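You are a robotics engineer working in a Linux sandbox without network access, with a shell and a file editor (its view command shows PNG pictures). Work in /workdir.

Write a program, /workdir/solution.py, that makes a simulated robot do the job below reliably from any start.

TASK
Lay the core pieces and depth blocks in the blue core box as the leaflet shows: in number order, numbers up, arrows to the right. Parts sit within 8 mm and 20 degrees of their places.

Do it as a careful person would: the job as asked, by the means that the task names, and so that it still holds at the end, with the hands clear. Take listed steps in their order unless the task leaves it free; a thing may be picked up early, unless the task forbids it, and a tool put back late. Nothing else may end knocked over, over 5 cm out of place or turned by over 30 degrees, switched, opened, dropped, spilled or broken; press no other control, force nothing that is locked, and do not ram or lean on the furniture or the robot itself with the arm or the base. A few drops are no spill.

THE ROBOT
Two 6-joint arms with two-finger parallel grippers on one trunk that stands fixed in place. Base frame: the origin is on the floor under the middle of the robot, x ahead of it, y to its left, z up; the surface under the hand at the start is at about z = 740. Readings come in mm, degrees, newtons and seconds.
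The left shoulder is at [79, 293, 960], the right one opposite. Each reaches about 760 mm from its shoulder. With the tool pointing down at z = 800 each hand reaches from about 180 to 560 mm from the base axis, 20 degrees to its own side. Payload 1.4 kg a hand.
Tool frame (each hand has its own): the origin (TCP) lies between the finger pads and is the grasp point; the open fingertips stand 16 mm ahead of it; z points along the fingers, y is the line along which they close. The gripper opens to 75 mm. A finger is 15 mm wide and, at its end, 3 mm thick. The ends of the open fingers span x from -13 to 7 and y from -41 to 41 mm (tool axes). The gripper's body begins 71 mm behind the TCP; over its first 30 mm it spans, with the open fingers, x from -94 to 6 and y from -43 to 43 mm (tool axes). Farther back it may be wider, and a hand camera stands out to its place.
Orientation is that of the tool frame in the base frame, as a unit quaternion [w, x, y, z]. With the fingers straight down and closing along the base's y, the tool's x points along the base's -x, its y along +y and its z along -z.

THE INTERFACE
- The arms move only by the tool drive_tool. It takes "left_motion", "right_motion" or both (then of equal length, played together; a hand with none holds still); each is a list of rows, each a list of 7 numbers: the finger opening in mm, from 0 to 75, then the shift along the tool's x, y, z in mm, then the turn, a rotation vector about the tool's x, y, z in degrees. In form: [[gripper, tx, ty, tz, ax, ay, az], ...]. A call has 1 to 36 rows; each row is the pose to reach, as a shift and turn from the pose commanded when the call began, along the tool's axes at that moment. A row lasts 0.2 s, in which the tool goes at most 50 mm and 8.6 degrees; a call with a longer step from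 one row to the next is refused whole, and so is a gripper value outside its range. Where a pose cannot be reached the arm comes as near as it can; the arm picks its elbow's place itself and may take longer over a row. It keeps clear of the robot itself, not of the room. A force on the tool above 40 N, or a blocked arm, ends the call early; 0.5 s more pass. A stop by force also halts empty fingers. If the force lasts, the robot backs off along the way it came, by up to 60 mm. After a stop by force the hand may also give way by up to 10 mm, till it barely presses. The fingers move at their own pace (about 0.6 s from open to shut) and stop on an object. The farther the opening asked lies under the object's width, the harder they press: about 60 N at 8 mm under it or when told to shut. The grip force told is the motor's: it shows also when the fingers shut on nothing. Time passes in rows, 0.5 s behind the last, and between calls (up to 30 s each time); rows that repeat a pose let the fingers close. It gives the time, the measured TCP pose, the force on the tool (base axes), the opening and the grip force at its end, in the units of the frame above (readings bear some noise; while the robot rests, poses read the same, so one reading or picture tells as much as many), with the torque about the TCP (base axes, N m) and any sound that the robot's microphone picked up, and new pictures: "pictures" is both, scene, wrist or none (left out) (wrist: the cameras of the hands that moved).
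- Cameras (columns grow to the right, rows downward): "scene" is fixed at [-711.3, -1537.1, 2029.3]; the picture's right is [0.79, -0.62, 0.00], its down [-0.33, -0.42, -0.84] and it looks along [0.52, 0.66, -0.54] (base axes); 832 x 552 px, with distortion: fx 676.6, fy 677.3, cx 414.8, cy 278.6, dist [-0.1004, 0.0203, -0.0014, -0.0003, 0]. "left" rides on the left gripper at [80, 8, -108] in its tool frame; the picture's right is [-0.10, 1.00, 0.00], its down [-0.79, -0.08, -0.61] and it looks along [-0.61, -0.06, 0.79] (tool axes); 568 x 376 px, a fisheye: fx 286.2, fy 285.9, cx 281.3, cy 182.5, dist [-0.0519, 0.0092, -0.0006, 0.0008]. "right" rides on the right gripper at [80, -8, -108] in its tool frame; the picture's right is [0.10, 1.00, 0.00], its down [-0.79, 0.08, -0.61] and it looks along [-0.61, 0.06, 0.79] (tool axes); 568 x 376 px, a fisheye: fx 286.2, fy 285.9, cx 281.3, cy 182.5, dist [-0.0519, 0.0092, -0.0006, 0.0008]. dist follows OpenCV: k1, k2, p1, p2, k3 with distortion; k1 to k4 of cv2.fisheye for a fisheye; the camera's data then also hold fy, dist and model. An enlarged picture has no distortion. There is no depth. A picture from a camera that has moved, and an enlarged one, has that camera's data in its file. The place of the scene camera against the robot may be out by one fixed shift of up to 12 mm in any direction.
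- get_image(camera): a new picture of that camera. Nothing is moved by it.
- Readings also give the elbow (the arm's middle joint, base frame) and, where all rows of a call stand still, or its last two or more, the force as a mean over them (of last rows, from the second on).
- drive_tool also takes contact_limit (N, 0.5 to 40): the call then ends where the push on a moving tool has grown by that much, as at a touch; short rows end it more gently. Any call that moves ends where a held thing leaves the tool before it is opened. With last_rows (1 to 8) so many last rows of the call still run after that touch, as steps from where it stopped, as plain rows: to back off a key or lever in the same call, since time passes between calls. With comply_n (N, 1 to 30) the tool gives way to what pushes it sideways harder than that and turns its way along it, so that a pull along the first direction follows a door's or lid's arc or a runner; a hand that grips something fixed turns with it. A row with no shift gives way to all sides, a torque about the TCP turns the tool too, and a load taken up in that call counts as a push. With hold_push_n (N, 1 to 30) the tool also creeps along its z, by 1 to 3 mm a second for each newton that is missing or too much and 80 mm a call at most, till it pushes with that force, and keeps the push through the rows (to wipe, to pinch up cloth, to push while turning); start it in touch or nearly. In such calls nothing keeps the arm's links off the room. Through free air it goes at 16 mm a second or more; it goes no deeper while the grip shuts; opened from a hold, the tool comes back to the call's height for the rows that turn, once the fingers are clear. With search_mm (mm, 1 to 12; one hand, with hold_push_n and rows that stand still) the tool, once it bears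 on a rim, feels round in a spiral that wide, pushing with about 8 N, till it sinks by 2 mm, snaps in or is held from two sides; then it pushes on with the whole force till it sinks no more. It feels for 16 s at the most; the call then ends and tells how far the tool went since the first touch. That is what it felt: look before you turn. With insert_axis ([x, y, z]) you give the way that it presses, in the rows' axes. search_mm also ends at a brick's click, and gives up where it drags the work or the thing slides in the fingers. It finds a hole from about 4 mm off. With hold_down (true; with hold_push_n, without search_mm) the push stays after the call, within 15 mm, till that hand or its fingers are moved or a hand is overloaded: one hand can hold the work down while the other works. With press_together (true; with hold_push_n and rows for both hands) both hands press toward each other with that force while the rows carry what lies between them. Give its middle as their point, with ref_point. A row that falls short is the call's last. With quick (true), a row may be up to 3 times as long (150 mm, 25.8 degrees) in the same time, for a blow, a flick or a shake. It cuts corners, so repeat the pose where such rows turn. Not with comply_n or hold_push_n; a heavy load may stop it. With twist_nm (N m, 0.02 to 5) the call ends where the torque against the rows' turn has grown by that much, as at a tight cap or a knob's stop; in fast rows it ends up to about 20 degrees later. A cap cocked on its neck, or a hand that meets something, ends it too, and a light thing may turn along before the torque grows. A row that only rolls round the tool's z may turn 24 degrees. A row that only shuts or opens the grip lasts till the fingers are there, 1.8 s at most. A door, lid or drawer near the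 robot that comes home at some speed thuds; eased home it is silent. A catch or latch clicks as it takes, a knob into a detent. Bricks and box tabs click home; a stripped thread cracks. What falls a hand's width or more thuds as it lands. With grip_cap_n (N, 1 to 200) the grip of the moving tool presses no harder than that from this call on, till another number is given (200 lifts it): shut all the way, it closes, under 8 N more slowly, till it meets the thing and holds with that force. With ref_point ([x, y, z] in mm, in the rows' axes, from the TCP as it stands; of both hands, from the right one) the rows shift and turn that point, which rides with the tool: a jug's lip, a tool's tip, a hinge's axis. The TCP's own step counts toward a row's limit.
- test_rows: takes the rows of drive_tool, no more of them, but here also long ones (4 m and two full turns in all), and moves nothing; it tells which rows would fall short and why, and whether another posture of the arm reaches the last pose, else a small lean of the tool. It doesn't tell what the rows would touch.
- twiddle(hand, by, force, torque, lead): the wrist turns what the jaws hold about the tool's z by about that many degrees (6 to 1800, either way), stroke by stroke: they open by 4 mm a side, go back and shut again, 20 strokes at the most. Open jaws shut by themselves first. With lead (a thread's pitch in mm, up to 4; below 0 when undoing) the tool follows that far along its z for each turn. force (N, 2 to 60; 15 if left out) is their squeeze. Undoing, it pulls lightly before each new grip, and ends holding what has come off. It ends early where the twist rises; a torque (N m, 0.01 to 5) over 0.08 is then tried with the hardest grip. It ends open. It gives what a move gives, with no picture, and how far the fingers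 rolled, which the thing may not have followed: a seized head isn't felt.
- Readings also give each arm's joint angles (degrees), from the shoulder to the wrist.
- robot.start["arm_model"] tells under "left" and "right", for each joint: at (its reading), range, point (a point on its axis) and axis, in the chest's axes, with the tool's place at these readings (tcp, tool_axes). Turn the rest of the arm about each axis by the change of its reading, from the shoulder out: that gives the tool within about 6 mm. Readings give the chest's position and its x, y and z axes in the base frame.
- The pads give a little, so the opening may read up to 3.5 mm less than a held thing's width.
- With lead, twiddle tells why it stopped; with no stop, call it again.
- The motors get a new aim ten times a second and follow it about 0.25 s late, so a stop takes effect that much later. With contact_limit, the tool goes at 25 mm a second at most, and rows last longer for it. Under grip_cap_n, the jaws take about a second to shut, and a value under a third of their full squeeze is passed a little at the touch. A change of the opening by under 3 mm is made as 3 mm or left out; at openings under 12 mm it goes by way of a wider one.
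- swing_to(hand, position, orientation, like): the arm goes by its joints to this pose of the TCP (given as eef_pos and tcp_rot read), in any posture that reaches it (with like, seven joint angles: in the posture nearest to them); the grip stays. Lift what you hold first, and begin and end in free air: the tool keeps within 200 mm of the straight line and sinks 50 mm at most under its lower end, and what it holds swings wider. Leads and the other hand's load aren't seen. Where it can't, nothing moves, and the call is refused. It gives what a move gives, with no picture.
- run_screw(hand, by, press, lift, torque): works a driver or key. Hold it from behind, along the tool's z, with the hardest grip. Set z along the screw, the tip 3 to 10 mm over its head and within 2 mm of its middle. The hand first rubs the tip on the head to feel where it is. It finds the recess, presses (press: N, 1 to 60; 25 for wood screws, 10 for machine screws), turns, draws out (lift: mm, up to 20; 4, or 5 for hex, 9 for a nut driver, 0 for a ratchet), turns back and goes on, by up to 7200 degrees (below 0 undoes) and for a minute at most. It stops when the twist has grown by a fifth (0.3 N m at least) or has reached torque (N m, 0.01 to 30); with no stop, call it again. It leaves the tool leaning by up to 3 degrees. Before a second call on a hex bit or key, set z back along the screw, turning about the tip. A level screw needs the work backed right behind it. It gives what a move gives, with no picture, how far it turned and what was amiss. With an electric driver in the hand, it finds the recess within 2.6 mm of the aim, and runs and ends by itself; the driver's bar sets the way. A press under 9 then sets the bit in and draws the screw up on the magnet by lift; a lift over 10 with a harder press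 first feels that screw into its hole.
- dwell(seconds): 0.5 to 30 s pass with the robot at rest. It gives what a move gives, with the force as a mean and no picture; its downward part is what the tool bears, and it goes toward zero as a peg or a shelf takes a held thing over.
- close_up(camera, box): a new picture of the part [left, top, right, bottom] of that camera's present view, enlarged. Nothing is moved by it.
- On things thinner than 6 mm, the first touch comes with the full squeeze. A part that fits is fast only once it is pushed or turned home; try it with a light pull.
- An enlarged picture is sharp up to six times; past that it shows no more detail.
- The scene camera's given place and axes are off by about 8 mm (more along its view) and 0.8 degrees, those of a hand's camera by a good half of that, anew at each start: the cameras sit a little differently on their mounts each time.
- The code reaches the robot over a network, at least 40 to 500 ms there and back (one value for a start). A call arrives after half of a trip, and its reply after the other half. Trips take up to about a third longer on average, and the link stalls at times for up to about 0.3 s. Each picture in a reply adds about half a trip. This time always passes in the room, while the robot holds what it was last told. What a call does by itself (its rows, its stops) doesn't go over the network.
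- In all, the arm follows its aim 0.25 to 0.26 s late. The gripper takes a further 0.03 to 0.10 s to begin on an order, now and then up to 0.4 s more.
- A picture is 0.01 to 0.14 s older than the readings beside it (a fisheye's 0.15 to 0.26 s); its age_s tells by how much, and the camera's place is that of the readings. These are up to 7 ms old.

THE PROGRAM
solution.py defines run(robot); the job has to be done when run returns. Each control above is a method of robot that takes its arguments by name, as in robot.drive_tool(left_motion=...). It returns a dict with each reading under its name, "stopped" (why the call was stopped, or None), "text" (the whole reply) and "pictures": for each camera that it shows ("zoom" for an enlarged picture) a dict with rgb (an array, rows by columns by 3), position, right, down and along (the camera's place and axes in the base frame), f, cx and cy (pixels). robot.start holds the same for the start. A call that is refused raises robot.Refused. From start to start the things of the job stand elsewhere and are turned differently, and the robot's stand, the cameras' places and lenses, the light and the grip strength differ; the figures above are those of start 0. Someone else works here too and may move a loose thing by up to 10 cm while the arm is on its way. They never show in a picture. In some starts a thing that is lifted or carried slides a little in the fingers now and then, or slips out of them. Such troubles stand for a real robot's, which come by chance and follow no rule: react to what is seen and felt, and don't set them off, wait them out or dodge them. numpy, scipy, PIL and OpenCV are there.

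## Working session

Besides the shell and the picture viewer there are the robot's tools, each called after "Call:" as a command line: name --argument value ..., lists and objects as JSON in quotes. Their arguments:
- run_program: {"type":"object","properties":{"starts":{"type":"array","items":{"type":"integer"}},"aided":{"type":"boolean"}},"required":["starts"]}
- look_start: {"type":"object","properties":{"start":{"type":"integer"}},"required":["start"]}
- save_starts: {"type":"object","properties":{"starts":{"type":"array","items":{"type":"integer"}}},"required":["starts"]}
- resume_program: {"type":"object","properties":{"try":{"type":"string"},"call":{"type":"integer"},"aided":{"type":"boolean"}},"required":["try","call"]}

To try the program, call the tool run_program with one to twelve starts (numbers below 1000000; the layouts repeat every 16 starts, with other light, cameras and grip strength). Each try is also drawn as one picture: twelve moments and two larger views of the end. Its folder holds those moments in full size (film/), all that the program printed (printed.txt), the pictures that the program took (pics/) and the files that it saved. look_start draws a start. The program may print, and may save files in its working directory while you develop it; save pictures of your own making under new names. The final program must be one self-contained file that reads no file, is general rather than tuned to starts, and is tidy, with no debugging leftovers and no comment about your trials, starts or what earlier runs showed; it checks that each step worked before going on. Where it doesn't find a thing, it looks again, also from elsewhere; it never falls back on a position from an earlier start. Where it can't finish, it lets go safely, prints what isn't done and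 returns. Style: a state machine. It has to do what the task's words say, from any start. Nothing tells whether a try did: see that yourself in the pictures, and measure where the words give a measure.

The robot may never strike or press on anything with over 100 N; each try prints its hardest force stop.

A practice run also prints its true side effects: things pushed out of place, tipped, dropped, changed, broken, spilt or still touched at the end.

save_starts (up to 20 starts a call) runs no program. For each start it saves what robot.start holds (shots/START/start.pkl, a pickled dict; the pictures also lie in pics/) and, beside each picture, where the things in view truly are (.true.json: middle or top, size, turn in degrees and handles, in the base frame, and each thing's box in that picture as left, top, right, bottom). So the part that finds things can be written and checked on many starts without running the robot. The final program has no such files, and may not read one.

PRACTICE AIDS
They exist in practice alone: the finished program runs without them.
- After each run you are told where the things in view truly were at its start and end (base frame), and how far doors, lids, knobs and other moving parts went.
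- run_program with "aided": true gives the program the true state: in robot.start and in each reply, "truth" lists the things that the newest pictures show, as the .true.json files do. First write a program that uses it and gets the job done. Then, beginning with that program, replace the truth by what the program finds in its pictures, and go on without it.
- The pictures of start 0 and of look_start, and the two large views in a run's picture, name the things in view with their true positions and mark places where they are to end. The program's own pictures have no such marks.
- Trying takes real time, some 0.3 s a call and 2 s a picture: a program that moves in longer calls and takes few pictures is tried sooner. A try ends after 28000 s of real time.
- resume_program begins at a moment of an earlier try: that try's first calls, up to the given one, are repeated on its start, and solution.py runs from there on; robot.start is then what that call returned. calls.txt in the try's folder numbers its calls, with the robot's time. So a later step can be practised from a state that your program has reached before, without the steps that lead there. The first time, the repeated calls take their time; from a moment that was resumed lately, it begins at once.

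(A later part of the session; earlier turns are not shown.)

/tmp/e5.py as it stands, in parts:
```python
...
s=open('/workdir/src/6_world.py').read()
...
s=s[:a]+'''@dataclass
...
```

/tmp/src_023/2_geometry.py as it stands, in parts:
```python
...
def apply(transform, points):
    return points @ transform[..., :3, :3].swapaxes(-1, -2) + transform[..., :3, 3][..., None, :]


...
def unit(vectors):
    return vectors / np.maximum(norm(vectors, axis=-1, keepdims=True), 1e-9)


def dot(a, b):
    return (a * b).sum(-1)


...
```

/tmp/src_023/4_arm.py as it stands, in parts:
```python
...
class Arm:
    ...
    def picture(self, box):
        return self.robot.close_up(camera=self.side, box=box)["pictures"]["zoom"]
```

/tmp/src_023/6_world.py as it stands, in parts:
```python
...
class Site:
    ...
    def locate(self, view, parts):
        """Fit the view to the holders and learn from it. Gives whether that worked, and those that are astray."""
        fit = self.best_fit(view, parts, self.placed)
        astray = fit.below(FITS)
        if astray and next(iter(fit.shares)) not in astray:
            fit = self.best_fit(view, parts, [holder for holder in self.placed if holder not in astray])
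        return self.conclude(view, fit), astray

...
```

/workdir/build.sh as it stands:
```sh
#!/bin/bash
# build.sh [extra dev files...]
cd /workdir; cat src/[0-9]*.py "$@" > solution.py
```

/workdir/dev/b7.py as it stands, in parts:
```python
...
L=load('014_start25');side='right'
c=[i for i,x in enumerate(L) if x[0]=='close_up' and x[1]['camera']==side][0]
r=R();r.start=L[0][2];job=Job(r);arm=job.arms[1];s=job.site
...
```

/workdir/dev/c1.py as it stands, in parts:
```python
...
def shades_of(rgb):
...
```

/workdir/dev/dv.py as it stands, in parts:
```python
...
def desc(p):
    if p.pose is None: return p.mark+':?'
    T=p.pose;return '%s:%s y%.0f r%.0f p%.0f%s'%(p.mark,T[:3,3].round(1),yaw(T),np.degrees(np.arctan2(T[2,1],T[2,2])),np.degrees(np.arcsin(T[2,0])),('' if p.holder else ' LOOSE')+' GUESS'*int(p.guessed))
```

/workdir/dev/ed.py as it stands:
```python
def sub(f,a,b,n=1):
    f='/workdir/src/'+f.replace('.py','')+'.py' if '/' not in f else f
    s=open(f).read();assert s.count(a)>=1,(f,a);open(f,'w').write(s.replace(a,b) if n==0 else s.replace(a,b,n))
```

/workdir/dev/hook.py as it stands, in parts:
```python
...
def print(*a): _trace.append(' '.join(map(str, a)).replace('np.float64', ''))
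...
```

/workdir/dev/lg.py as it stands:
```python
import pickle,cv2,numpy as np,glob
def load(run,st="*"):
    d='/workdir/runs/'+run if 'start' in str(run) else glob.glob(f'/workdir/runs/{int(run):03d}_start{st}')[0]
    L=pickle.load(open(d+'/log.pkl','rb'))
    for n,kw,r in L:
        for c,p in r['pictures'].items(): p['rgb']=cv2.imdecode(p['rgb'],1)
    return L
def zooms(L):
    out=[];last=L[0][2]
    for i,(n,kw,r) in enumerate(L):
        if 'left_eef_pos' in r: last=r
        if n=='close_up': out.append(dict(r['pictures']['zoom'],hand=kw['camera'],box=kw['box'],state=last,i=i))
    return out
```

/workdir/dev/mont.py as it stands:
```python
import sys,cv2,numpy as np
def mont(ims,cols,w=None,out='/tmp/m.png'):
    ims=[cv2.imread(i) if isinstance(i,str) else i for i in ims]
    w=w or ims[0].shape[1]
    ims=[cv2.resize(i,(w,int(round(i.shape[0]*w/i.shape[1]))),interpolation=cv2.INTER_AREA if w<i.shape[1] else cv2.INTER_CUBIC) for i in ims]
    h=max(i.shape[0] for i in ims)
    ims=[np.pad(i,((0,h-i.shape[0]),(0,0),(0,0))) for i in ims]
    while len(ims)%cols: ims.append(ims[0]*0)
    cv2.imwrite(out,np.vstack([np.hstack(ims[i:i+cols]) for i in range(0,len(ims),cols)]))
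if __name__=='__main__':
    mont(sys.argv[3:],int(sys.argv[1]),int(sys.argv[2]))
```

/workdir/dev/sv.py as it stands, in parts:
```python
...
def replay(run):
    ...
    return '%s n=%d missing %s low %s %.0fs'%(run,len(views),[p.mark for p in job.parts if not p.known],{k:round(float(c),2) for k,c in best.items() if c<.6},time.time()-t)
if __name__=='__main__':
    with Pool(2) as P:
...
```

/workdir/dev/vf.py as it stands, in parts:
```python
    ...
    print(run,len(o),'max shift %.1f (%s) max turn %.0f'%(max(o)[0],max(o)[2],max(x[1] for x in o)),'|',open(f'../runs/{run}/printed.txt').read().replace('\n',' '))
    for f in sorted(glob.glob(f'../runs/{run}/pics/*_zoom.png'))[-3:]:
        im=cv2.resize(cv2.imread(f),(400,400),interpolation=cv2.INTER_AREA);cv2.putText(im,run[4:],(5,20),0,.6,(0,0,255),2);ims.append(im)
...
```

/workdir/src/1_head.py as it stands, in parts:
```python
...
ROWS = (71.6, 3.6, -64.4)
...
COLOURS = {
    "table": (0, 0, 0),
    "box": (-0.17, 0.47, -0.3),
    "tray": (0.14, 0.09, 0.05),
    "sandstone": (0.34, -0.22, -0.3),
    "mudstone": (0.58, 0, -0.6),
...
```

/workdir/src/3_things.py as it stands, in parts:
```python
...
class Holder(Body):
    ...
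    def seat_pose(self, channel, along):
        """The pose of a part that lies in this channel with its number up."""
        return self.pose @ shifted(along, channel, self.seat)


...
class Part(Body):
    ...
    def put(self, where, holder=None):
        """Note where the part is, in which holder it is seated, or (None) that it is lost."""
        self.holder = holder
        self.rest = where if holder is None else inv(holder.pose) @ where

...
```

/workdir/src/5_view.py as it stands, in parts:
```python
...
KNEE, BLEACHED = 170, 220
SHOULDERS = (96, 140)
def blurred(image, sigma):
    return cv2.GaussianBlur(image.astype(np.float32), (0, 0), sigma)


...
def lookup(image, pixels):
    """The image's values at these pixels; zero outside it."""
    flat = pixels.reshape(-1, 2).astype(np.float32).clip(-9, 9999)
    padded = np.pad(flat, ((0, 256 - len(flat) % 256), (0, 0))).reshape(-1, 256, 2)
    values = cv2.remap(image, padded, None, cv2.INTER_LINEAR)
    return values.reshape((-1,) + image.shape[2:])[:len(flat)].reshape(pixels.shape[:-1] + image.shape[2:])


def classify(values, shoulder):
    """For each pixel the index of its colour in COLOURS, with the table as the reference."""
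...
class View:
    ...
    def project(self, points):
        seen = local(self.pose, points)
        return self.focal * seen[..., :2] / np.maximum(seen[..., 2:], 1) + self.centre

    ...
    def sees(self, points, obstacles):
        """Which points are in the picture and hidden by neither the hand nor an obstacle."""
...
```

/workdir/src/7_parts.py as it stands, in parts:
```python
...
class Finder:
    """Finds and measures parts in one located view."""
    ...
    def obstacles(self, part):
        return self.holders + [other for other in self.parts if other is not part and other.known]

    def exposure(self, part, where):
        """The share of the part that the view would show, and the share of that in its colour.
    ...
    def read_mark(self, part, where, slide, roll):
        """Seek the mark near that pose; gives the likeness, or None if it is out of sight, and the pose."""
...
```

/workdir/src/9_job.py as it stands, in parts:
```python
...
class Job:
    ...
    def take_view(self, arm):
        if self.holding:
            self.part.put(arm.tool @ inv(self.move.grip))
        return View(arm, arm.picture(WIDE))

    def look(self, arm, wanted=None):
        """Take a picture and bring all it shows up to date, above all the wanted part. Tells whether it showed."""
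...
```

View /tmp/m.png

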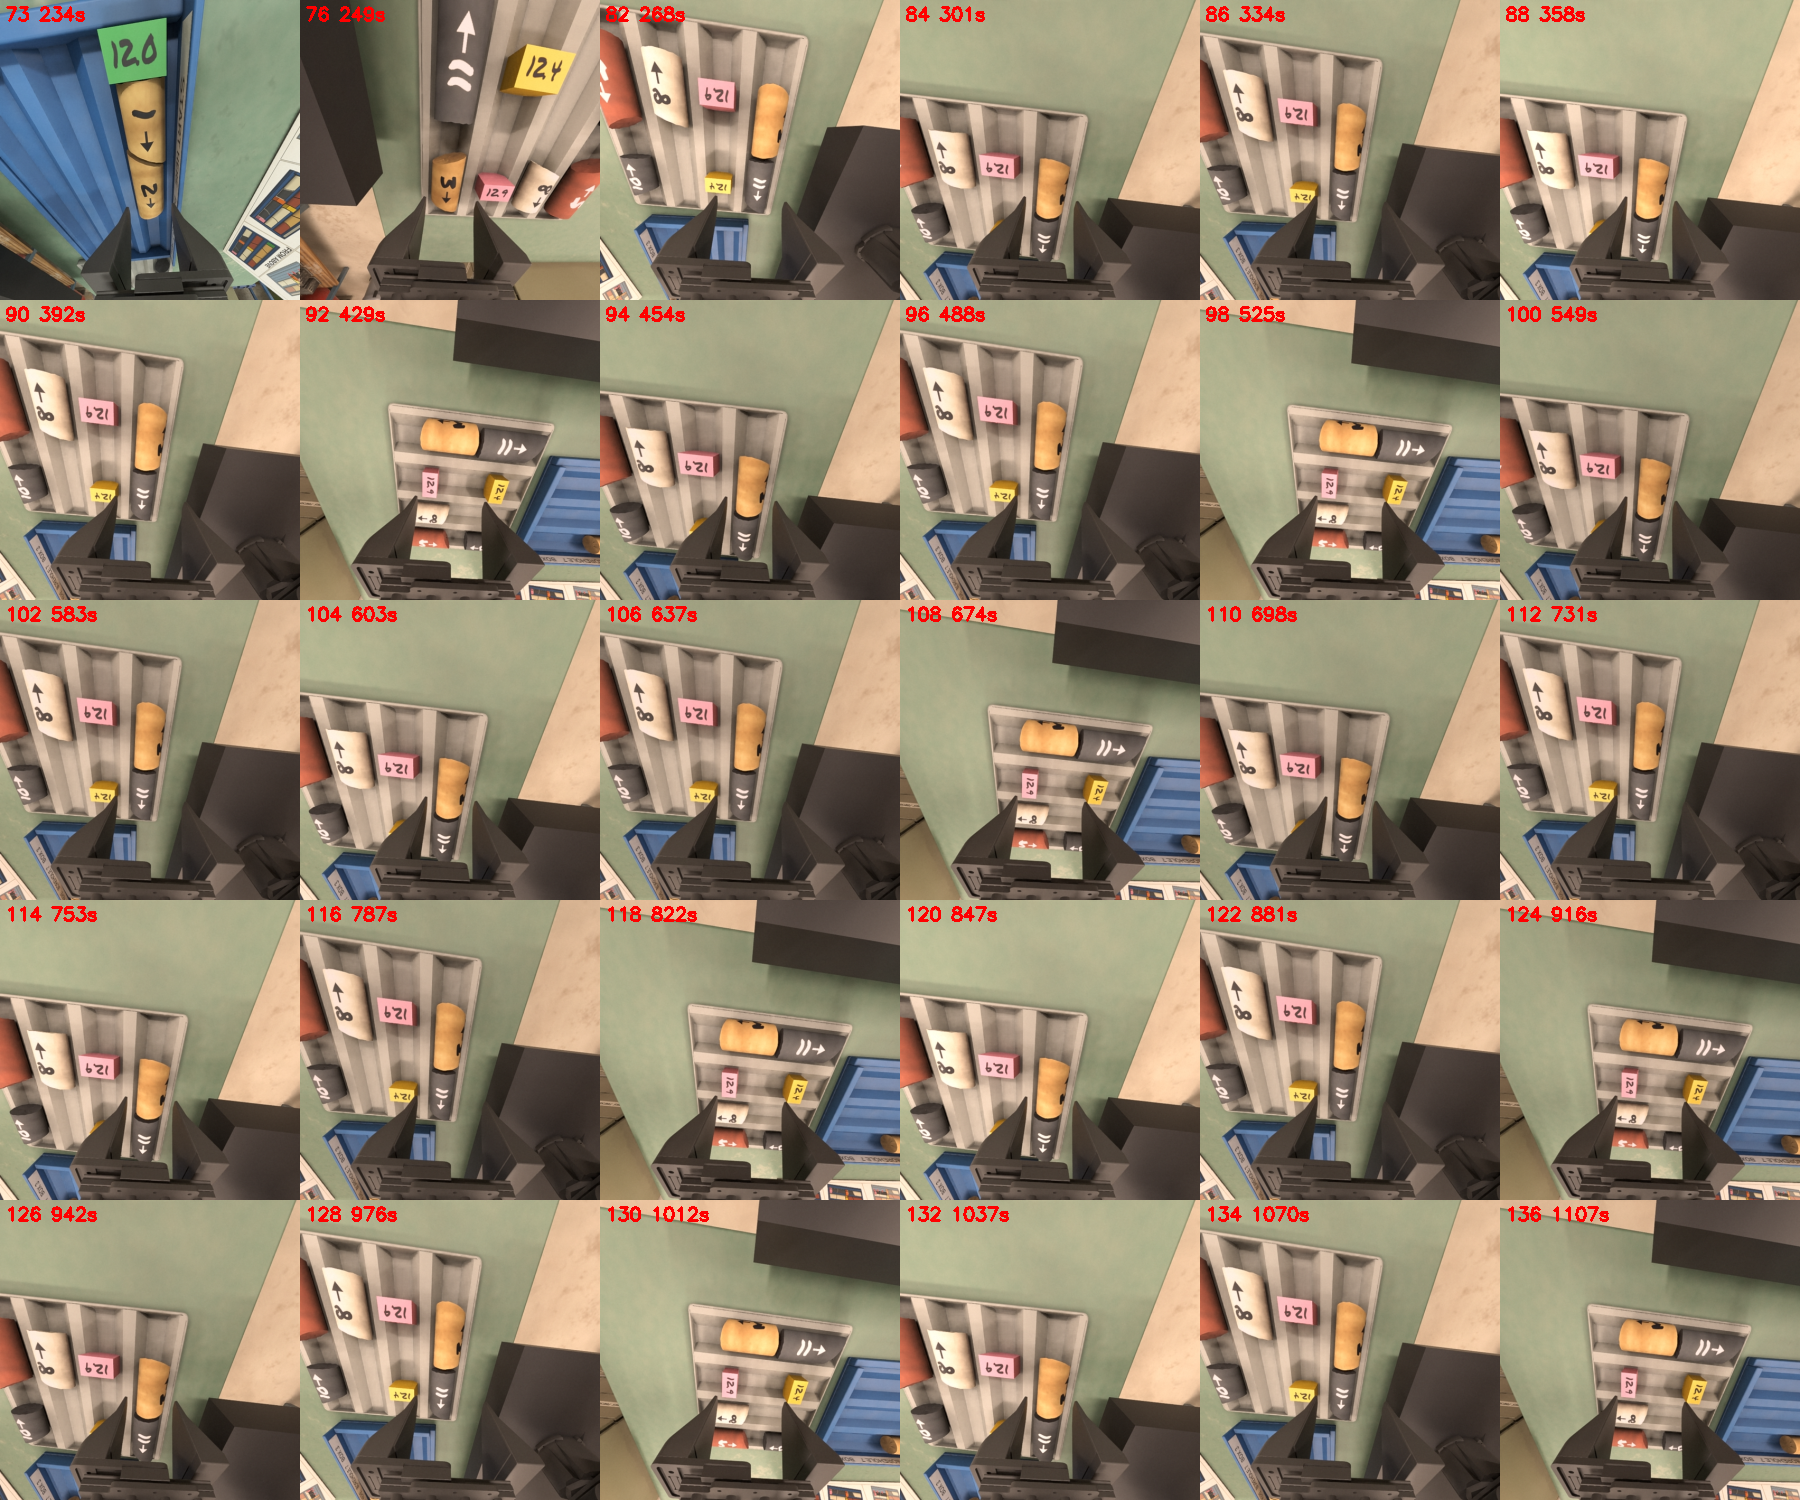

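```bash
cd /workdir/dev; cat > b19.py <<'EOF'
from sv import *
run='027_start217'
L=[l.split() for l in open(f'../runs/{run}/calls.txt')]
cl=[int(l[0]) for l in L if l[3]=='close_up'];F=dict(zip(cl,sorted(glob.glob(f'../runs/{run}/pics/*_zoom.png'))))
def setup():
    job,views=replay(run);del job.take_view
    for p in job.parts[:3]: p.put(job.site.box.seat_pose(ROWS[0],p.along),job.site.box)
    return job
def feed(job,c,gap=75):
    arm=job.arms[1];f=F[c];d=json.load(open(f[:-3]+'json'));d['rgb']=cv2.imread(f)[...,::-1].copy();arm.picture=lambda box:d
    arm.reply=dict(arm.reply);arm.reply['right_finger_gap']=gap;return arm
if __name__=='__main__':
    job=setup();w=job.parts[3];job.look(feed(job,76,56),w);print(desc(w));w.put(None)
    j0=Finder.judge;log=[]
    def j(self,part,where,ag,holder=None):
        r=j0(self,part,where,ag,holder)
        if part is w and ag>.7:
            o=(part.rest,part.holder);part.put(r.pose,r.holder);log.append((ag,'    %.2f ag %.2f %s %s'%(r.score,ag,self.read_mark(part,where,2,6)[0],desc(part))));part.rest,part.holder=o
        return r
    Finder.judge=j
    for c in (82,84,86,88,90,92,94):
        log.clear();t=time.time();ok=job.look(feed(job,c,56 if c in (84,88,94) else 75),w);print(c,ok,desc(w),'%.0fs'%(time.time()-t),len(log))
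        for l in log[:1]+sorted(set(log))[::-1][:4]: print(l[1])
EOF
python3 b19.py
```

```text
3:[ 239.5 -452.2  765.1] y-90 r0 p0
82 True 3:[ 236.2 -423.4  765.4] y-90 r67 p-0 GUESS 11s 12
    0.32 ag 0.72 None 3:[ 304.9 -343.8  823.4] y43 r174 p-65 LOOSE
    0.94 ag 0.94 None 3:[ 236.2 -423.4  765.4] y-90 r67 p-0
    0.87 ag 0.87 None 3:[ 236.3 -423.1  765.3] y-90 r73 p-0
    0.86 ag 0.86 None 3:[ 236.1 -424.8  765. ] y90 r120 p0
    0.30 ag 0.77 None 3:[ 301.8 -344.1  821.2] y-130 r56 p70 LOOSE
84 False 3:? 42s 129
    0.55 ag 0.90 None 3:[ 236.3 -423.1  765.2] y-90 r67 p-0 GUESS
    0.55 ag 0.91 None 3:[ 236.3 -423.2  765.2] y-90 r67 p-0 GUESS
    0.55 ag 0.90 None 3:[ 236.3 -423.1  765.2] y-90 r67 p-0 GUESS
    0.55 ag 0.89 None 3:[ 236.3 -423.1  765.2] y-90 r67 p-0 GUESS
    0.55 ag 0.89 None 3:[ 236.3 -423.1  765.2] y-90 r67 p-0 GUESS
86 True 3:[ 236.4 -423.5  764.8] y-90 r69 p-0 GUESS 3s 5
    0.00 ag 0.71 0.26346767 3:[ 236.3 -423.4  764.7] y-90 r29 p-0 GUESS
    0.89 ag 0.89 None 3:[ 236.4 -423.5  764.8] y-90 r69 p-0 GUESS
    0.87 ag 0.87 None 3:[ 236.5 -423.3  764.3] y-90 r72 p-0 GUESS
    0.84 ag 0.84 None 3:[ 236.3 -424.8  764.6] y90 r114 p0 GUESS
    0.83 ag 0.83 None 3:[ 236.3 -424.9  765. ] y90 r106 p0 GUESS
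88 False 3:? 41s 147
    0.59 ag 0.89 None 3:[ 236.3 -423.1  765.1] y-90 r69 p-0 GUESS
    0.59 ag 0.90 None 3:[ 236.2 -423.2  765.2] y-90 r68 p-0 GUESS
    0.59 ag 0.90 None 3:[ 236.2 -423.2  765.1] y-90 r68 p-0 GUESS
    0.59 ag 0.90 None 3:[ 236.2 -423.3  765.2] y-90 r68 p-0 GUESS
    0.59 ag 0.90 None 3:[ 236.2 -423.2  765.2] y-90 r68 p-0 GUESS
90 False 3:? 47s 154
    0.57 ag 0.89 None 3:[ 236.3 -423.6  764.7] y-90 r69 p-0 GUESS
    0.57 ag 0.90 None 3:[ 236.3 -423.5  765.1] y-90 r69 p-0 GUESS
    0.57 ag 0.90 None 3:[ 236.3 -423.5  765.1] y-90 r69 p-0 GUESS
    0.57 ag 0.90 None 3:[ 236.3 -423.5  765.1] y-90 r69 p-0 GUESS
    0.57 ag 0.90 None 3:[ 236.3 -423.6  765.1] y-90 r69 p-0 GUESS
92 True 3:[ 235.8 -423.4  765.2] y-90 r69 p-0 GUESS 3s 8
    0.94 ag 0.94 None 3:[ 235.8 -423.4  765.2] y-90 r69 p-0 GUESS
    0.94 ag 0.94 None 3:[ 235.8 -423.4  765.2] y-90 r69 p-0 GUESS
    0.94 ag 0.94 None 3:[ 235.8 -423.4  765.2] y-90 r69 p-0 GUESS
    0.94 ag 0.94 None 3:[ 235.8 -423.4  765.2] y-90 r69 p-0 GUESS
    0.87 ag 0.87 None 3:[ 235.8 -424.4  764.9] y90 r114 p0 GUESS
94 False 3:? 31s 135
    0.57 ag 0.89 None 3:[ 235.7 -423.4  765.1] y-90 r69 p-0 GUESS
    0.59 ag 0.89 None 3:[ 235.7 -423.5  765.3] y-90 r67 p-0 GUESS
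    0.59 ag 0.89 None 3:[ 235.7 -423.5  765.3] y-90 r67 p-0 GUESS
    0.59 ag 0.89 None 3:[ 235.6 -423.4  765.2] y-90 r67 p-0 GUESS
    0.59 ag 0.89 None 3:[ 235.7 -423.5  765.3] y-90 r67 p-0 GUESS
```

```bash
cd /workdir/dev; cat > b20.py <<'EOF'
from b19 import *
job=setup();w=job.parts[3];job.look(feed(job,76,56),w);w.put(None);job.look(feed(job,82),w);P=w.pose;ims=[]
pal=np.array([(60,110,60),(160,80,20),(130,130,130),(60,160,210),(50,50,150),(255,255,255),(40,40,40),(0,255,0),(0,255,255),(0,128,255),(255,150,255)],np.uint8)
for c in (82,84,90,92):
    v=job.take_view(feed(job,c,56 if c==84 else 75));job.site.locate(v,job.parts);f=Finder(v,job.site.found,job.parts)
    pts=apply(P,w.surface);ok=(dot(w.areas@P[:3,:3].T,unit(v.eye-pts))>3)&v.sees(pts,f.obstacles(w));u=v.project(pts[ok])
    print(c,np.round(f.exposure(w,P),2).tolist(),{k:round(float(lookup(m.astype(np.float32),u).mean()),2) for k,m in v.masks.items() if lookup(m.astype(np.float32),u).mean()>.03},np.median(lookup(v.rgb,u),0),'table',np.median(v.rgb[v.masks['table']],0))
    ims.append(np.hstack([v.rgb[...,::-1]]+[pal[classify(blurred(v.rgb,1.2),s)] for s in SHOULDERS]))
mont([cv2.resize(i,None,fx=.7,fy=.7) for i in ims],1)
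EOF
python3 b20.py
```

```text
82 [1.0, 0.98] {'sandstone': 0.95, 'limestone': 0.04, 'orange': 0.49} [243.  171.5 101. ] table [167. 167. 134.]
84 [1.0, 0.19] {'sandstone': 0.33, 'orange': 0.71} [220.5 158.5  94. ] table [100. 106.  84.]
90 [1.0, 0.22] {'sandstone': 0.35, 'orange': 0.75} [232.5 166.   98. ] table [102. 108.  87.]
92 [1.0, 0.98] {'sandstone': 0.97, 'orange': 0.41} [253. 183. 109.] table [167. 166. 134.]
```

View /tmp/m.png

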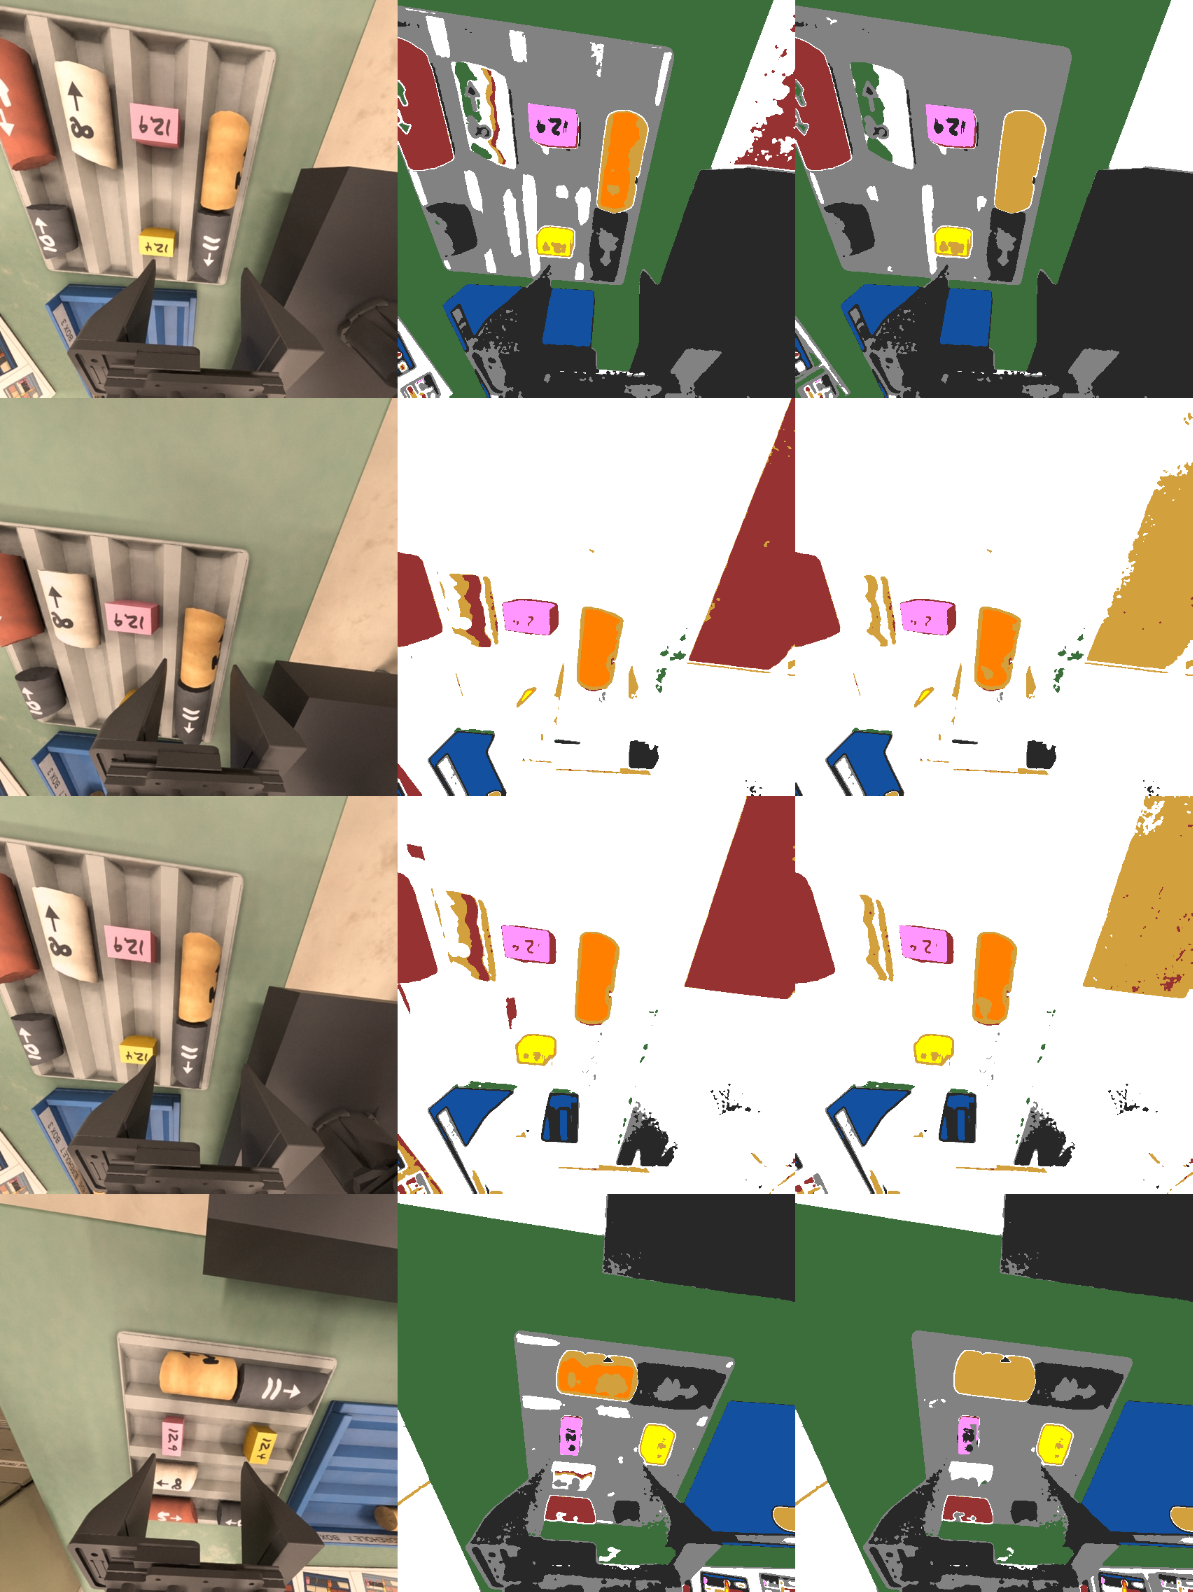

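Call:
save_starts --starts '[500,501,502,503,504,505,506,507,508,509,510,511,512,513,514,515,516,517,518,519]'

```text
shots/500: start.pkl, pics/000_scene.true.json, pics/000_right.true.json, pics/000_left.true.json
shots/501: start.pkl, pics/000_scene.true.json, pics/000_right.true.json, pics/000_left.true.json
shots/502: start.pkl, pics/000_scene.true.json, pics/000_right.true.json, pics/000_left.true.json
shots/503: start.pkl, pics/000_scene.true.json, pics/000_right.true.json, pics/000_left.true.json
shots/504: start.pkl, pics/000_scene.true.json, pics/000_right.true.json, pics/000_left.true.json
shots/505: start.pkl, pics/000_scene.true.json, pics/000_right.true.json, pics/000_left.true.json
shots/506: start.pkl, pics/000_scene.true.json, pics/000_right.true.json, pics/000_left.true.json
shots/507: start.pkl, pics/000_scene.true.json, pics/000_right.true.json, pics/000_left.true.json
shots/508: start.pkl, pics/000_scene.true.json, pics/000_right.true.json, pics/000_left.true.json
shots/509: start.pkl, pics/000_scene.true.json, pics/000_right.true.json, pics/000_left.true.json
shots/510: start.pkl, pics/000_scene.true.json, pics/000_right.true.json, pics/000_left.true.json
shots/511: start.pkl, pics/000_scene.true.json, pics/000_right.true.json, pics/000_left.true.json
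shots/512: start.pkl, pics/000_scene.true.json, pics/000_right.true.json, pics/000_left.true.json
shots/513: start.pkl, pics/000_scene.true.json, pics/000_right.true.json, pics/000_left.true.json
shots/514: start.pkl, pics/000_scene.true.json, pics/000_right.true.json, pics/000_left.true.json
shots/515: start.pkl, pics/000_scene.true.json, pics/000_right.true.json, pics/000_left.true.json
shots/516: start.pkl, pics/000_scene.true.json, pics/000_right.true.json, pics/000_left.true.json
shots/517: start.pkl, pics/000_scene.true.json, pics/000_right.true.json, pics/000_left.true.json
shots/518: start.pkl, pics/000_scene.true.json, pics/000_right.true.json, pics/000_left.true.json
shots/519: start.pkl, pics/000_scene.true.json, pics/000_right.true.json, pics/000_left.true.json
```

Call:
save_starts --starts '[520,521,522,523,524,525,526,527,528,529,530,531,532,533,534,535,536,537,538,539]'

```text
shots/520: start.pkl, pics/000_scene.true.json, pics/000_right.true.json, pics/000_left.true.json
shots/521: start.pkl, pics/000_scene.true.json, pics/000_right.true.json, pics/000_left.true.json
shots/522: start.pkl, pics/000_scene.true.json, pics/000_right.true.json, pics/000_left.true.json
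shots/523: start.pkl, pics/000_scene.true.json, pics/000_right.true.json, pics/000_left.true.json
shots/524: start.pkl, pics/000_scene.true.json, pics/000_right.true.json, pics/000_left.true.json
shots/525: start.pkl, pics/000_scene.true.json, pics/000_right.true.json, pics/000_left.true.json
shots/526: start.pkl, pics/000_scene.true.json, pics/000_right.true.json, pics/000_left.true.json
shots/527: start.pkl, pics/000_scene.true.json, pics/000_right.true.json, pics/000_left.true.json
shots/528: start.pkl, pics/000_scene.true.json, pics/000_right.true.json, pics/000_left.true.json
shots/529: start.pkl, pics/000_scene.true.json, pics/000_right.true.json, pics/000_left.true.json
shots/530: start.pkl, pics/000_scene.true.json, pics/000_right.true.json, pics/000_left.true.json
shots/531: start.pkl, pics/000_scene.true.json, pics/000_right.true.json, pics/000_left.true.json
shots/532: start.pkl, pics/000_scene.true.json, pics/000_right.true.json, pics/000_left.true.json
shots/533: start.pkl, pics/000_scene.true.json, pics/000_right.true.json, pics/000_left.true.json
shots/534: start.pkl, pics/000_scene.true.json, pics/000_right.true.json, pics/000_left.true.json
shots/535: start.pkl, pics/000_scene.true.json, pics/000_right.true.json, pics/000_left.true.json
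shots/536: start.pkl, pics/000_scene.true.json, pics/000_right.true.json, pics/000_left.true.json
shots/537: start.pkl, pics/000_scene.true.json, pics/000_right.true.json, pics/000_left.true.json
shots/538: start.pkl, pics/000_scene.true.json, pics/000_right.true.json, pics/000_left.true.json
shots/539: start.pkl, pics/000_scene.true.json, pics/000_right.true.json, pics/000_left.true.json
```

```bash
cd /workdir; ls runs/027_start217/pics | head -8; cat runs/027_start217/pics/$(ls runs/027_start217/pics | grep zoom.json | head -1) | head -c 700; echo; ls shots/200 shots/200/pics; sed -n 60,125p src/4_arm.py
```

```text
000_left.json
000_left.png
000_right.json
000_right.png
000_scene.json
000_scene.png
004_zoom.json
004_zoom.png
{"position": [295.7, 70.1, 1087.5], "right": [0.1166, 0.9887, -0.0946], "down": [0.6445, -0.0028, 0.7646], "along": [0.7557, -0.1502, -0.6375], "f": 253.6, "cx": 277.3, "cy": 405.0, "age_s": 0.165}
shots/200:
pics
start.pkl

shots/200/pics:
000_left.json
000_left.png
000_left.true.json
000_right.json
000_right.png
000_right.true.json
000_scene.json
000_scene.png
000_scene.true.json
        q1 = angle_about(base, self.wrist - self.points[0], wrist - self.points[0])
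        motion = self.hinge(0, -q1) @ motion
        pointing = motion[..., :3, :3] @ roll
        total = angle_about(pitch, np.cross(pitch, roll), np.cross(pitch, pointing))
        rest = self.hinge(1, -total)[..., :3, :3] @ motion[..., :3, :3]
        q5 = angle_about(swing, roll, rest @ roll)
        q6 = angle_about(roll, swing, self.hinge(4, -q5)[..., :3, :3] @ rest @ swing)
        span = (motion[..., :3, :3] @ self.wrist + motion[..., :3, 3] - self.points[1]
                - self.hinge(1, total)[..., :3, :3] @ (self.wrist - self.points[3]))
        upper, fore = norm(self.upper), norm(self.fore)
        cosine = (dot(span, span) - upper ** 2 - fore ** 2) / (2 * upper * fore)
        q3 = np.degrees(np.arccos(cosine.clip(-1, 1))) - self.bend
        q2 = angle_about(pitch, self.upper + self.hinge(2, q3)[..., :3, :3] @ self.fore, span)
        return (np.stack([q1, q2, q3, total - q2 - q3, q5, q6], -1) + self.rest + 180) % 360 - 180

    def eased(self, angles):
        """The angles with the elbow bent enough: the tool keeps its attitude, but may fall a little short."""
        lack = (self.limits[2, 0] - angles[..., 2]).clip(0)
        return angles + np.multiply.outer(lack, (0, -0.5, 1, -0.5, 0, 0))

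    def margin(self, angles):
        """How far the joint nearest to a limit stays from it."""
        return np.minimum(angles - self.limits[:, 0], self.limits[:, 1] - angles).min(-1)


class Arm:
    """One arm. Its methods take true tool poses and undo the arm's error.

    The error has 17 numbers: six joint offsets, shift and lean of the shoulder, and
    shift and turn of the camera on its mount.
    """

    ERROR_MEAN = np.r_[0, 1, np.zeros(8), -1, np.zeros(6)]
    ERROR_SPREAD = np.array([1.5, 1.5, 1.5, 3, 2.5, 2.5, 12, 8, 6, 0.3, 0.3, 4, 4, 6, 0.6, 0.6, 0.6])

    def __init__(self, robot, side):
        self.robot, self.side = robot, side
        self.sign = 1 if side == "left" else -1
        self.chain = Chain(robot.start, side)
        self.mount = frame([(-0.097 * self.sign, 0.995, 0), (-0.787, -0.077 * self.sign, -0.612),
                            (-0.609, -0.06 * self.sign, 0.791)], (79.8, 7.8 * self.sign, -107.5))
        self.error = self.ERROR_MEAN.copy()
        self.drift = np.eye(4)
        self.reply = robot.start
        self.opening = 75.0
        self.knows_fingers = False

    @property
    def gap(self):
        return self.reply[self.side + "_finger_gap"]

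    @property
    def reading(self):
        w, x, y, z = self.reply[self.side + "_tcp_rot"]
        return frame(Rotation.from_quat((x, y, z, w)).as_matrix().T, self.reply[self.side + "_eef_pos"])

    @property
    def tool(self):
        """The true pose of the tool."""
        return self.drift @ self.tool_at(self.chain.solve(self.reading), self.error)

    def fingertips(self):
        tip = np.array(FINGERTIP) + (0, self.gap / 2, 0)
        return np.array([tip * (1, -1, 1), tip])

    def shoulder(self, error):
```

```bash
cd /workdir; python3 - <<'EOF'
import sys;sys.path.insert(0,'dev')
from ed import sub
sub('5_view','''def classify(values, shoulder):
    """For each pixel the index of its colour in COLOURS, with the table as the reference."""
    highlights = ((values - KNEE) / shoulder).clip(0)
    logs = np.log(np.minimum(values, KNEE) - shoulder * np.log(1 - highlights) + 8)
    shades = np.stack([logs[..., 0] - logs[..., 1], logs[..., 2] - logs[..., 1], logs.mean(-1)], -1)
    samples = shades[::4, ::4][shades[::4, ::4, 2] > 4.2]
    table = np.array([-0.15, -0.16, 4.95])
    for radius in (0.12, 0.08, 0.05, 0.05, 0.04):
''','''def shades_of(values, shoulder):
    """The pixels' colours in the terms of COLOURS, and a sample of those that are not dark."""
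    highlights = ((values - KNEE) / shoulder).clip(0)
    logs = np.log(np.minimum(values, KNEE) - shoulder * np.log(1 - highlights) + 8)
    shades = np.stack([logs[..., 0] - logs[..., 1], logs[..., 2] - logs[..., 1], logs.mean(-1)], -1)
    return shades, shades[::4, ::4][shades[::4, ::4, 2] > 4.2]


def table_shade(rgb):
    """The shade that a camera gives the table: the pale green that covers most of its picture."""
    samples = shades_of(blurred(rgb, 1.2), SHOULDERS[0])[1]
    greenness = -samples[:, :2].mean(1)
    counts = np.array([(norm(samples[:, :2] - sample[:2], axis=1) < 0.035).sum() for sample in samples[::8]])
    return samples[::8][(counts * greenness[::8] ** 3 * (greenness[::8] < 0.3)).argmax()]


def classify(values, shoulder, table):
    """For each pixel the index of its colour in COLOURS; the table, of about that shade, is the reference."""
    shades, samples = shades_of(values, shoulder)
    for radius in (0.08, 0.05, 0.05, 0.04):
''')
sub('5_view','classify(values, shoulder) for shoulder','classify(values, shoulder, arm.table_shade) for shoulder')
sub('4_arm','''        self.error = self.ERROR_MEAN.copy()
''','''        self.table_shade = table_shade(robot.start["pictures"][side]["rgb"])
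        self.error = self.ERROR_MEAN.copy()
''')
EOF
./build.sh; cd dev; cat > c9.py <<'EOF'
from dv import *
np.set_printoptions(precision=2)
fs={}
for f in sorted(glob.glob('../runs/*/pics/000_[lr]*t.png'))+sorted(glob.glob('../shots/*/pics/000_[lr]*t.png')):
    k=f.split('/')[2].split('start')[-1]+f.split('_')[-1][0];fs[k]=f
R=[]
for k,f in fs.items():
    rgb=cv2.imread(f)[...,::-1];t0=time.time();t=table_shade(rgb);sh,s=shades_of(blurred(rgb,1.2),96);n=(norm(s[:,:2]-t[:2],axis=1)<.05).sum()/(rgb.size/48)
    R.append((k,-t[:2].mean(),(t[0]-t[1])/2,t[2],n,f,t))
print(len(R),time.time()-t0);A=np.array([r[1:5] for r in R]);print('greenness warmth bright share');print(np.percentile(A,[0,2,10,50,90,98,100],axis=0))
pal=np.array([(60,110,60),(160,80,20),(130,130,130),(60,160,210),(50,50,150),(255,255,255),(40,40,40),(0,255,0),(0,255,255),(0,128,255),(255,150,255)],np.uint8);ims=[]
for j in range(4):
    o=np.argsort(A[:,j])
    for i in [*o[:2],*o[-1:]]:
        r=R[i];im=cv2.imread(r[5]);a=np.hstack([im,pal[classify(blurred(im[...,::-1],1.2),96,r[6])]]);cv2.putText(a,'%s g%.2f w%.2f b%.1f n%.2f'%r[:5],(5,25),0,.9,(0,0,255),2);ims.append(cv2.resize(a,None,fx=.5,fy=.5,interpolation=cv2.INTER_AREA))
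mont(ims,3)
EOF
python3 c9.py
```

```text
250 0.33777761459350586
greenness warmth bright share
[[ 0.11 -0.09  4.37  0.04]
 [ 0.12 -0.05  4.58  0.15]
 [ 0.13 -0.02  4.73  0.19]
 [ 0.15  0.01  4.94  0.23]
 [ 0.17  0.05  5.21  0.27]
 [ 0.18  0.07  5.31  0.28]
 [ 0.3   0.11  5.54  0.31]]
```

View /tmp/m.png

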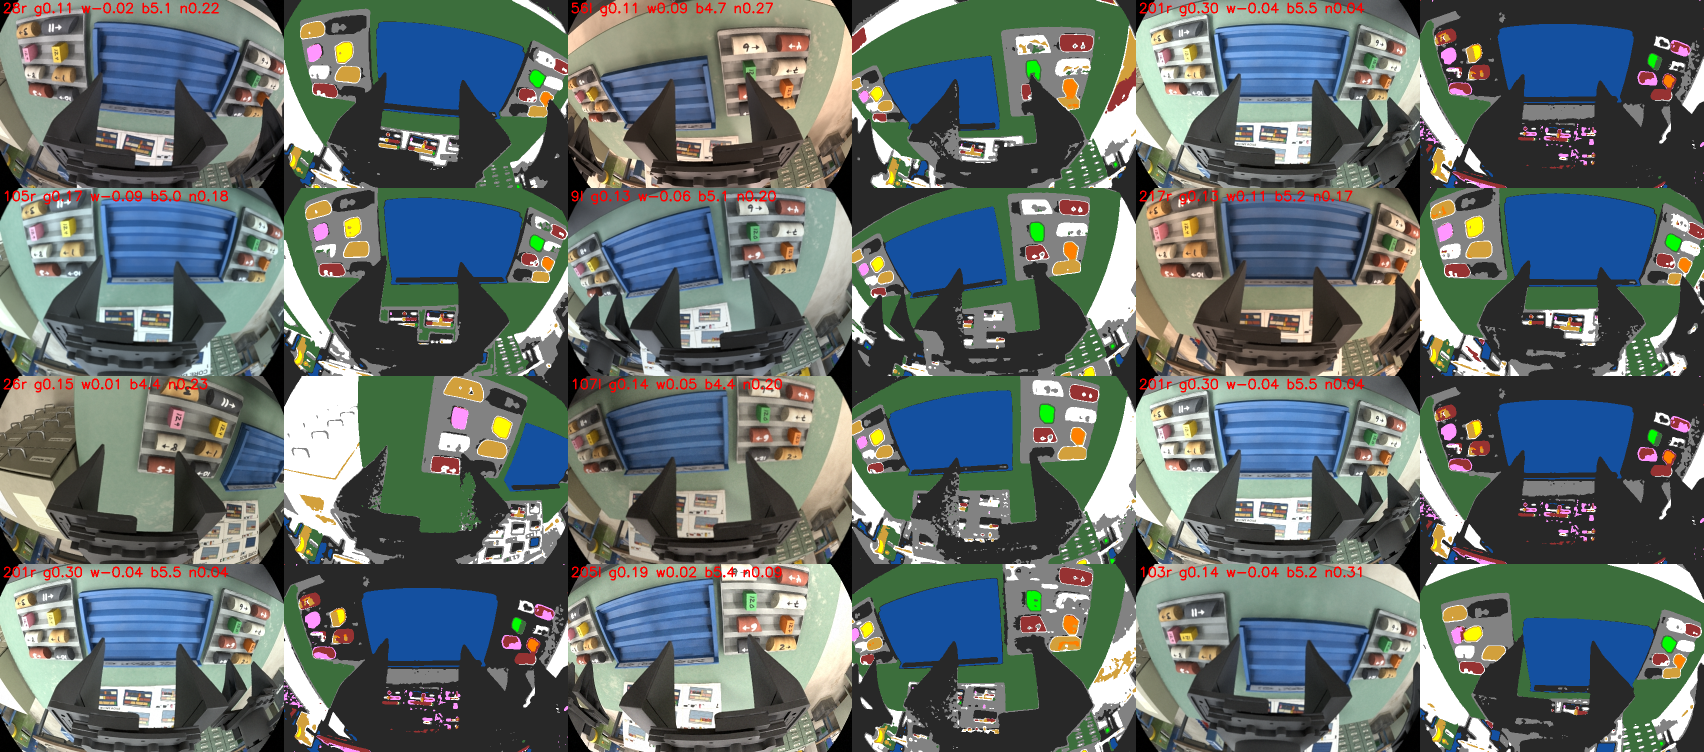

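```bash
cd /workdir; python3 - <<'EOF'
import sys;sys.path.insert(0,'dev')
from ed import sub
sub('5_view','''    samples = shades_of(blurred(rgb, 1.2), SHOULDERS[0])[1]
    greenness = -samples[:, :2].mean(1)
    counts = np.array([(norm(samples[:, :2] - sample[:2], axis=1) < 0.035).sum() for sample in samples[::8]])
    return samples[::8][(counts * greenness[::8] ** 3 * (greenness[::8] < 0.3)).argmax()]
''','''    samples = shades_of(blurred(rgb, 1.2), max(SHOULDERS))[1][::4]
    greenness = -samples[:, :2].mean(1)
    counts = (norm(samples[:, None, :2] - samples[:, :2], axis=-1) < 0.035).sum(1)
    return samples[(counts * greenness.clip(0, 0.14) ** 3 * (greenness < 0.22)).argmax()]
''')
EOF
./build.sh; cd dev; python3 c9.py; cat > c10.py <<'EOF'
"""In every enlarged picture of the runs: how far the table reference ends from the camera's usual one, old and new."""
from dv import *
from multiprocessing import Pool
import os
def ms(s,t,radii):
    for r in radii:
        n=norm(s[:,:2]-t[:2],axis=1)<r
        if n.sum()>50: t=np.median(s[n],0)
    return t
def one(d):
    A={s:table_shade(cv2.imread(f'{d}/pics/000_{s}.png')[...,::-1]) for s in ('left','right')};fs=sorted(glob.glob(d+'/pics/*_zoom.png'))
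    L=[l.split() for l in open(d+'/calls.txt')];out=[]
    for f in fs[::3]:
        j=json.load(open(f[:-3]+'json'));side='left' if abs(j['cx']-CX['left'])<abs(j['cx']-CX['right']) else 'right'
        s=shades_of(blurred(cv2.imread(f)[...,::-1],1.2),96)[1]
        out.append((f,j['cx'],j['f'],ms(s,np.array([-.15,-.16,4.95]),(.12,.08,.05,.05,.04)),[ms(s,A[k],(.08,.05,.05,.04)) for k in A]))
    j0=json.load(open(fs[0][:-3]+'json'));res=[]
    for f,cx,fo,old,new in out:
        if abs(fo-j0['f'])>40: continue
        k=0 if (cx,fo)==(j0['cx'],j0['f']) else 1;res.append((k,f,old,new[k]))
    bad=[]
    for k in (0,1):
        X=[r for r in res if r[0]==k]
        if not X: continue
        m=np.median([r[3] for r in X],0);eo=np.array([norm(r[2][:2]-m[:2]) for r in X]);en=np.array([norm(r[3][:2]-m[:2]) for r in X])
        bad.append('%s n%d anchor off %.2f old max %.2f new max %.2f'%('LR'[k],len(X),norm(A[('left','right')[k]][:2]-m[:2]),eo.max(),en.max()))
    return os.path.basename(d)+' '+' | '.join(bad)
CX=dict(left=0,right=1)
with Pool(2) as P:
    for l in P.imap(one,sorted(glob.glob('../runs/02[1-9]*'))): print(l,flush=True)
EOF
python3 c10.py
```

```text
250 0.20356965065002441
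greenness warmth bright share
[[ 0.11 -0.08  4.33  0.09]
 [ 0.12 -0.04  4.57  0.17]
 [ 0.13 -0.02  4.79  0.19]
 [ 0.14  0.01  4.97  0.23]
 [ 0.15  0.05  5.18  0.28]
 [ 0.16  0.07  5.27  0.29]
 [ 0.17  0.1   5.41  0.32]]
021_start50 L n29 anchor off 0.02 old max 0.06 new max 0.06
021_start52 L n34 anchor off 0.01 old max 0.10 new max 0.06
021_start53 L n25 anchor off 0.01 old max 0.05 new max 0.05
021_start56 L n29 anchor off 0.01 old max 0.13 new max 0.13
021_start57 L n23 anchor off 0.03 old max 0.05 new max 0.05
021_start59 L n27 anchor off 0.01 old max 0.03 new max 0.03
022_start33 L n39 anchor off 0.02 old max 0.03 new max 0.03
022_start39 L n45 anchor off 0.01 old max 0.03 new max 0.03
022_start45 L n86 anchor off 0.01 old max 0.04 new max 0.04
022_start51 L n43 anchor off 0.03 old max 0.03 new max 0.03
023_start200 L n28 anchor off 0.03 old max 0.04 new max 0.04
023_start201 L n27 anchor off 0.05 old max 0.07 new max 0.06
023_start202 L n32 anchor off 0.04 old max 0.10 new max 0.08
023_start203 L n23 anchor off 0.01 old max 0.14 new max 0.10
023_start204 L n25 anchor off 0.04 old max 0.04 new max 0.04
024_start205 L n96 anchor off 0.05 old max 0.14 new max 0.10
024_start206 L n23 anchor off 0.00 old max 0.02 new max 0.02
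024_start207 L n29 anchor off 0.01 old max 0.02 new max 0.02
024_start208 L n31 anchor off 0.01 old max 0.02 new max 0.02
024_start209 L n26 anchor off 0.04 old max 0.04 new max 0.04
024_start210 L n29 anchor off 0.03 old max 0.02 new max 0.02
026_start205 L n24 anchor off 0.03 old max 0.04 new max 0.04
026_start211 L n25 anchor off 0.03 old max 0.03 new max 0.03
026_start212 L n23 anchor off 0.02 old max 0.04 new max 0.04
026_start213 L n25 anchor off 0.02 old max 0.04 new max 0.04
026_start214 L n31 anchor off 0.01 old max 0.04 new max 0.04
026_start215 L n29 anchor off 0.02 old max 0.03 new max 0.03
027_start216 L n29 anchor off 0.06 old max 0.06 new max 0.06
027_start217 L n43 anchor off 0.00 old max 0.12 new max 0.12
027_start218 L n25 anchor off 0.01 old max 0.02 new max 0.02
027_start219 L n24 anchor off 0.01 old max 0.07 new max 0.07
027_start220 L n23 anchor off 0.02 old max 0.05 new max 0.05
027_start222 L n24 anchor off 0.01 old max 0.02 new max 0.02
```

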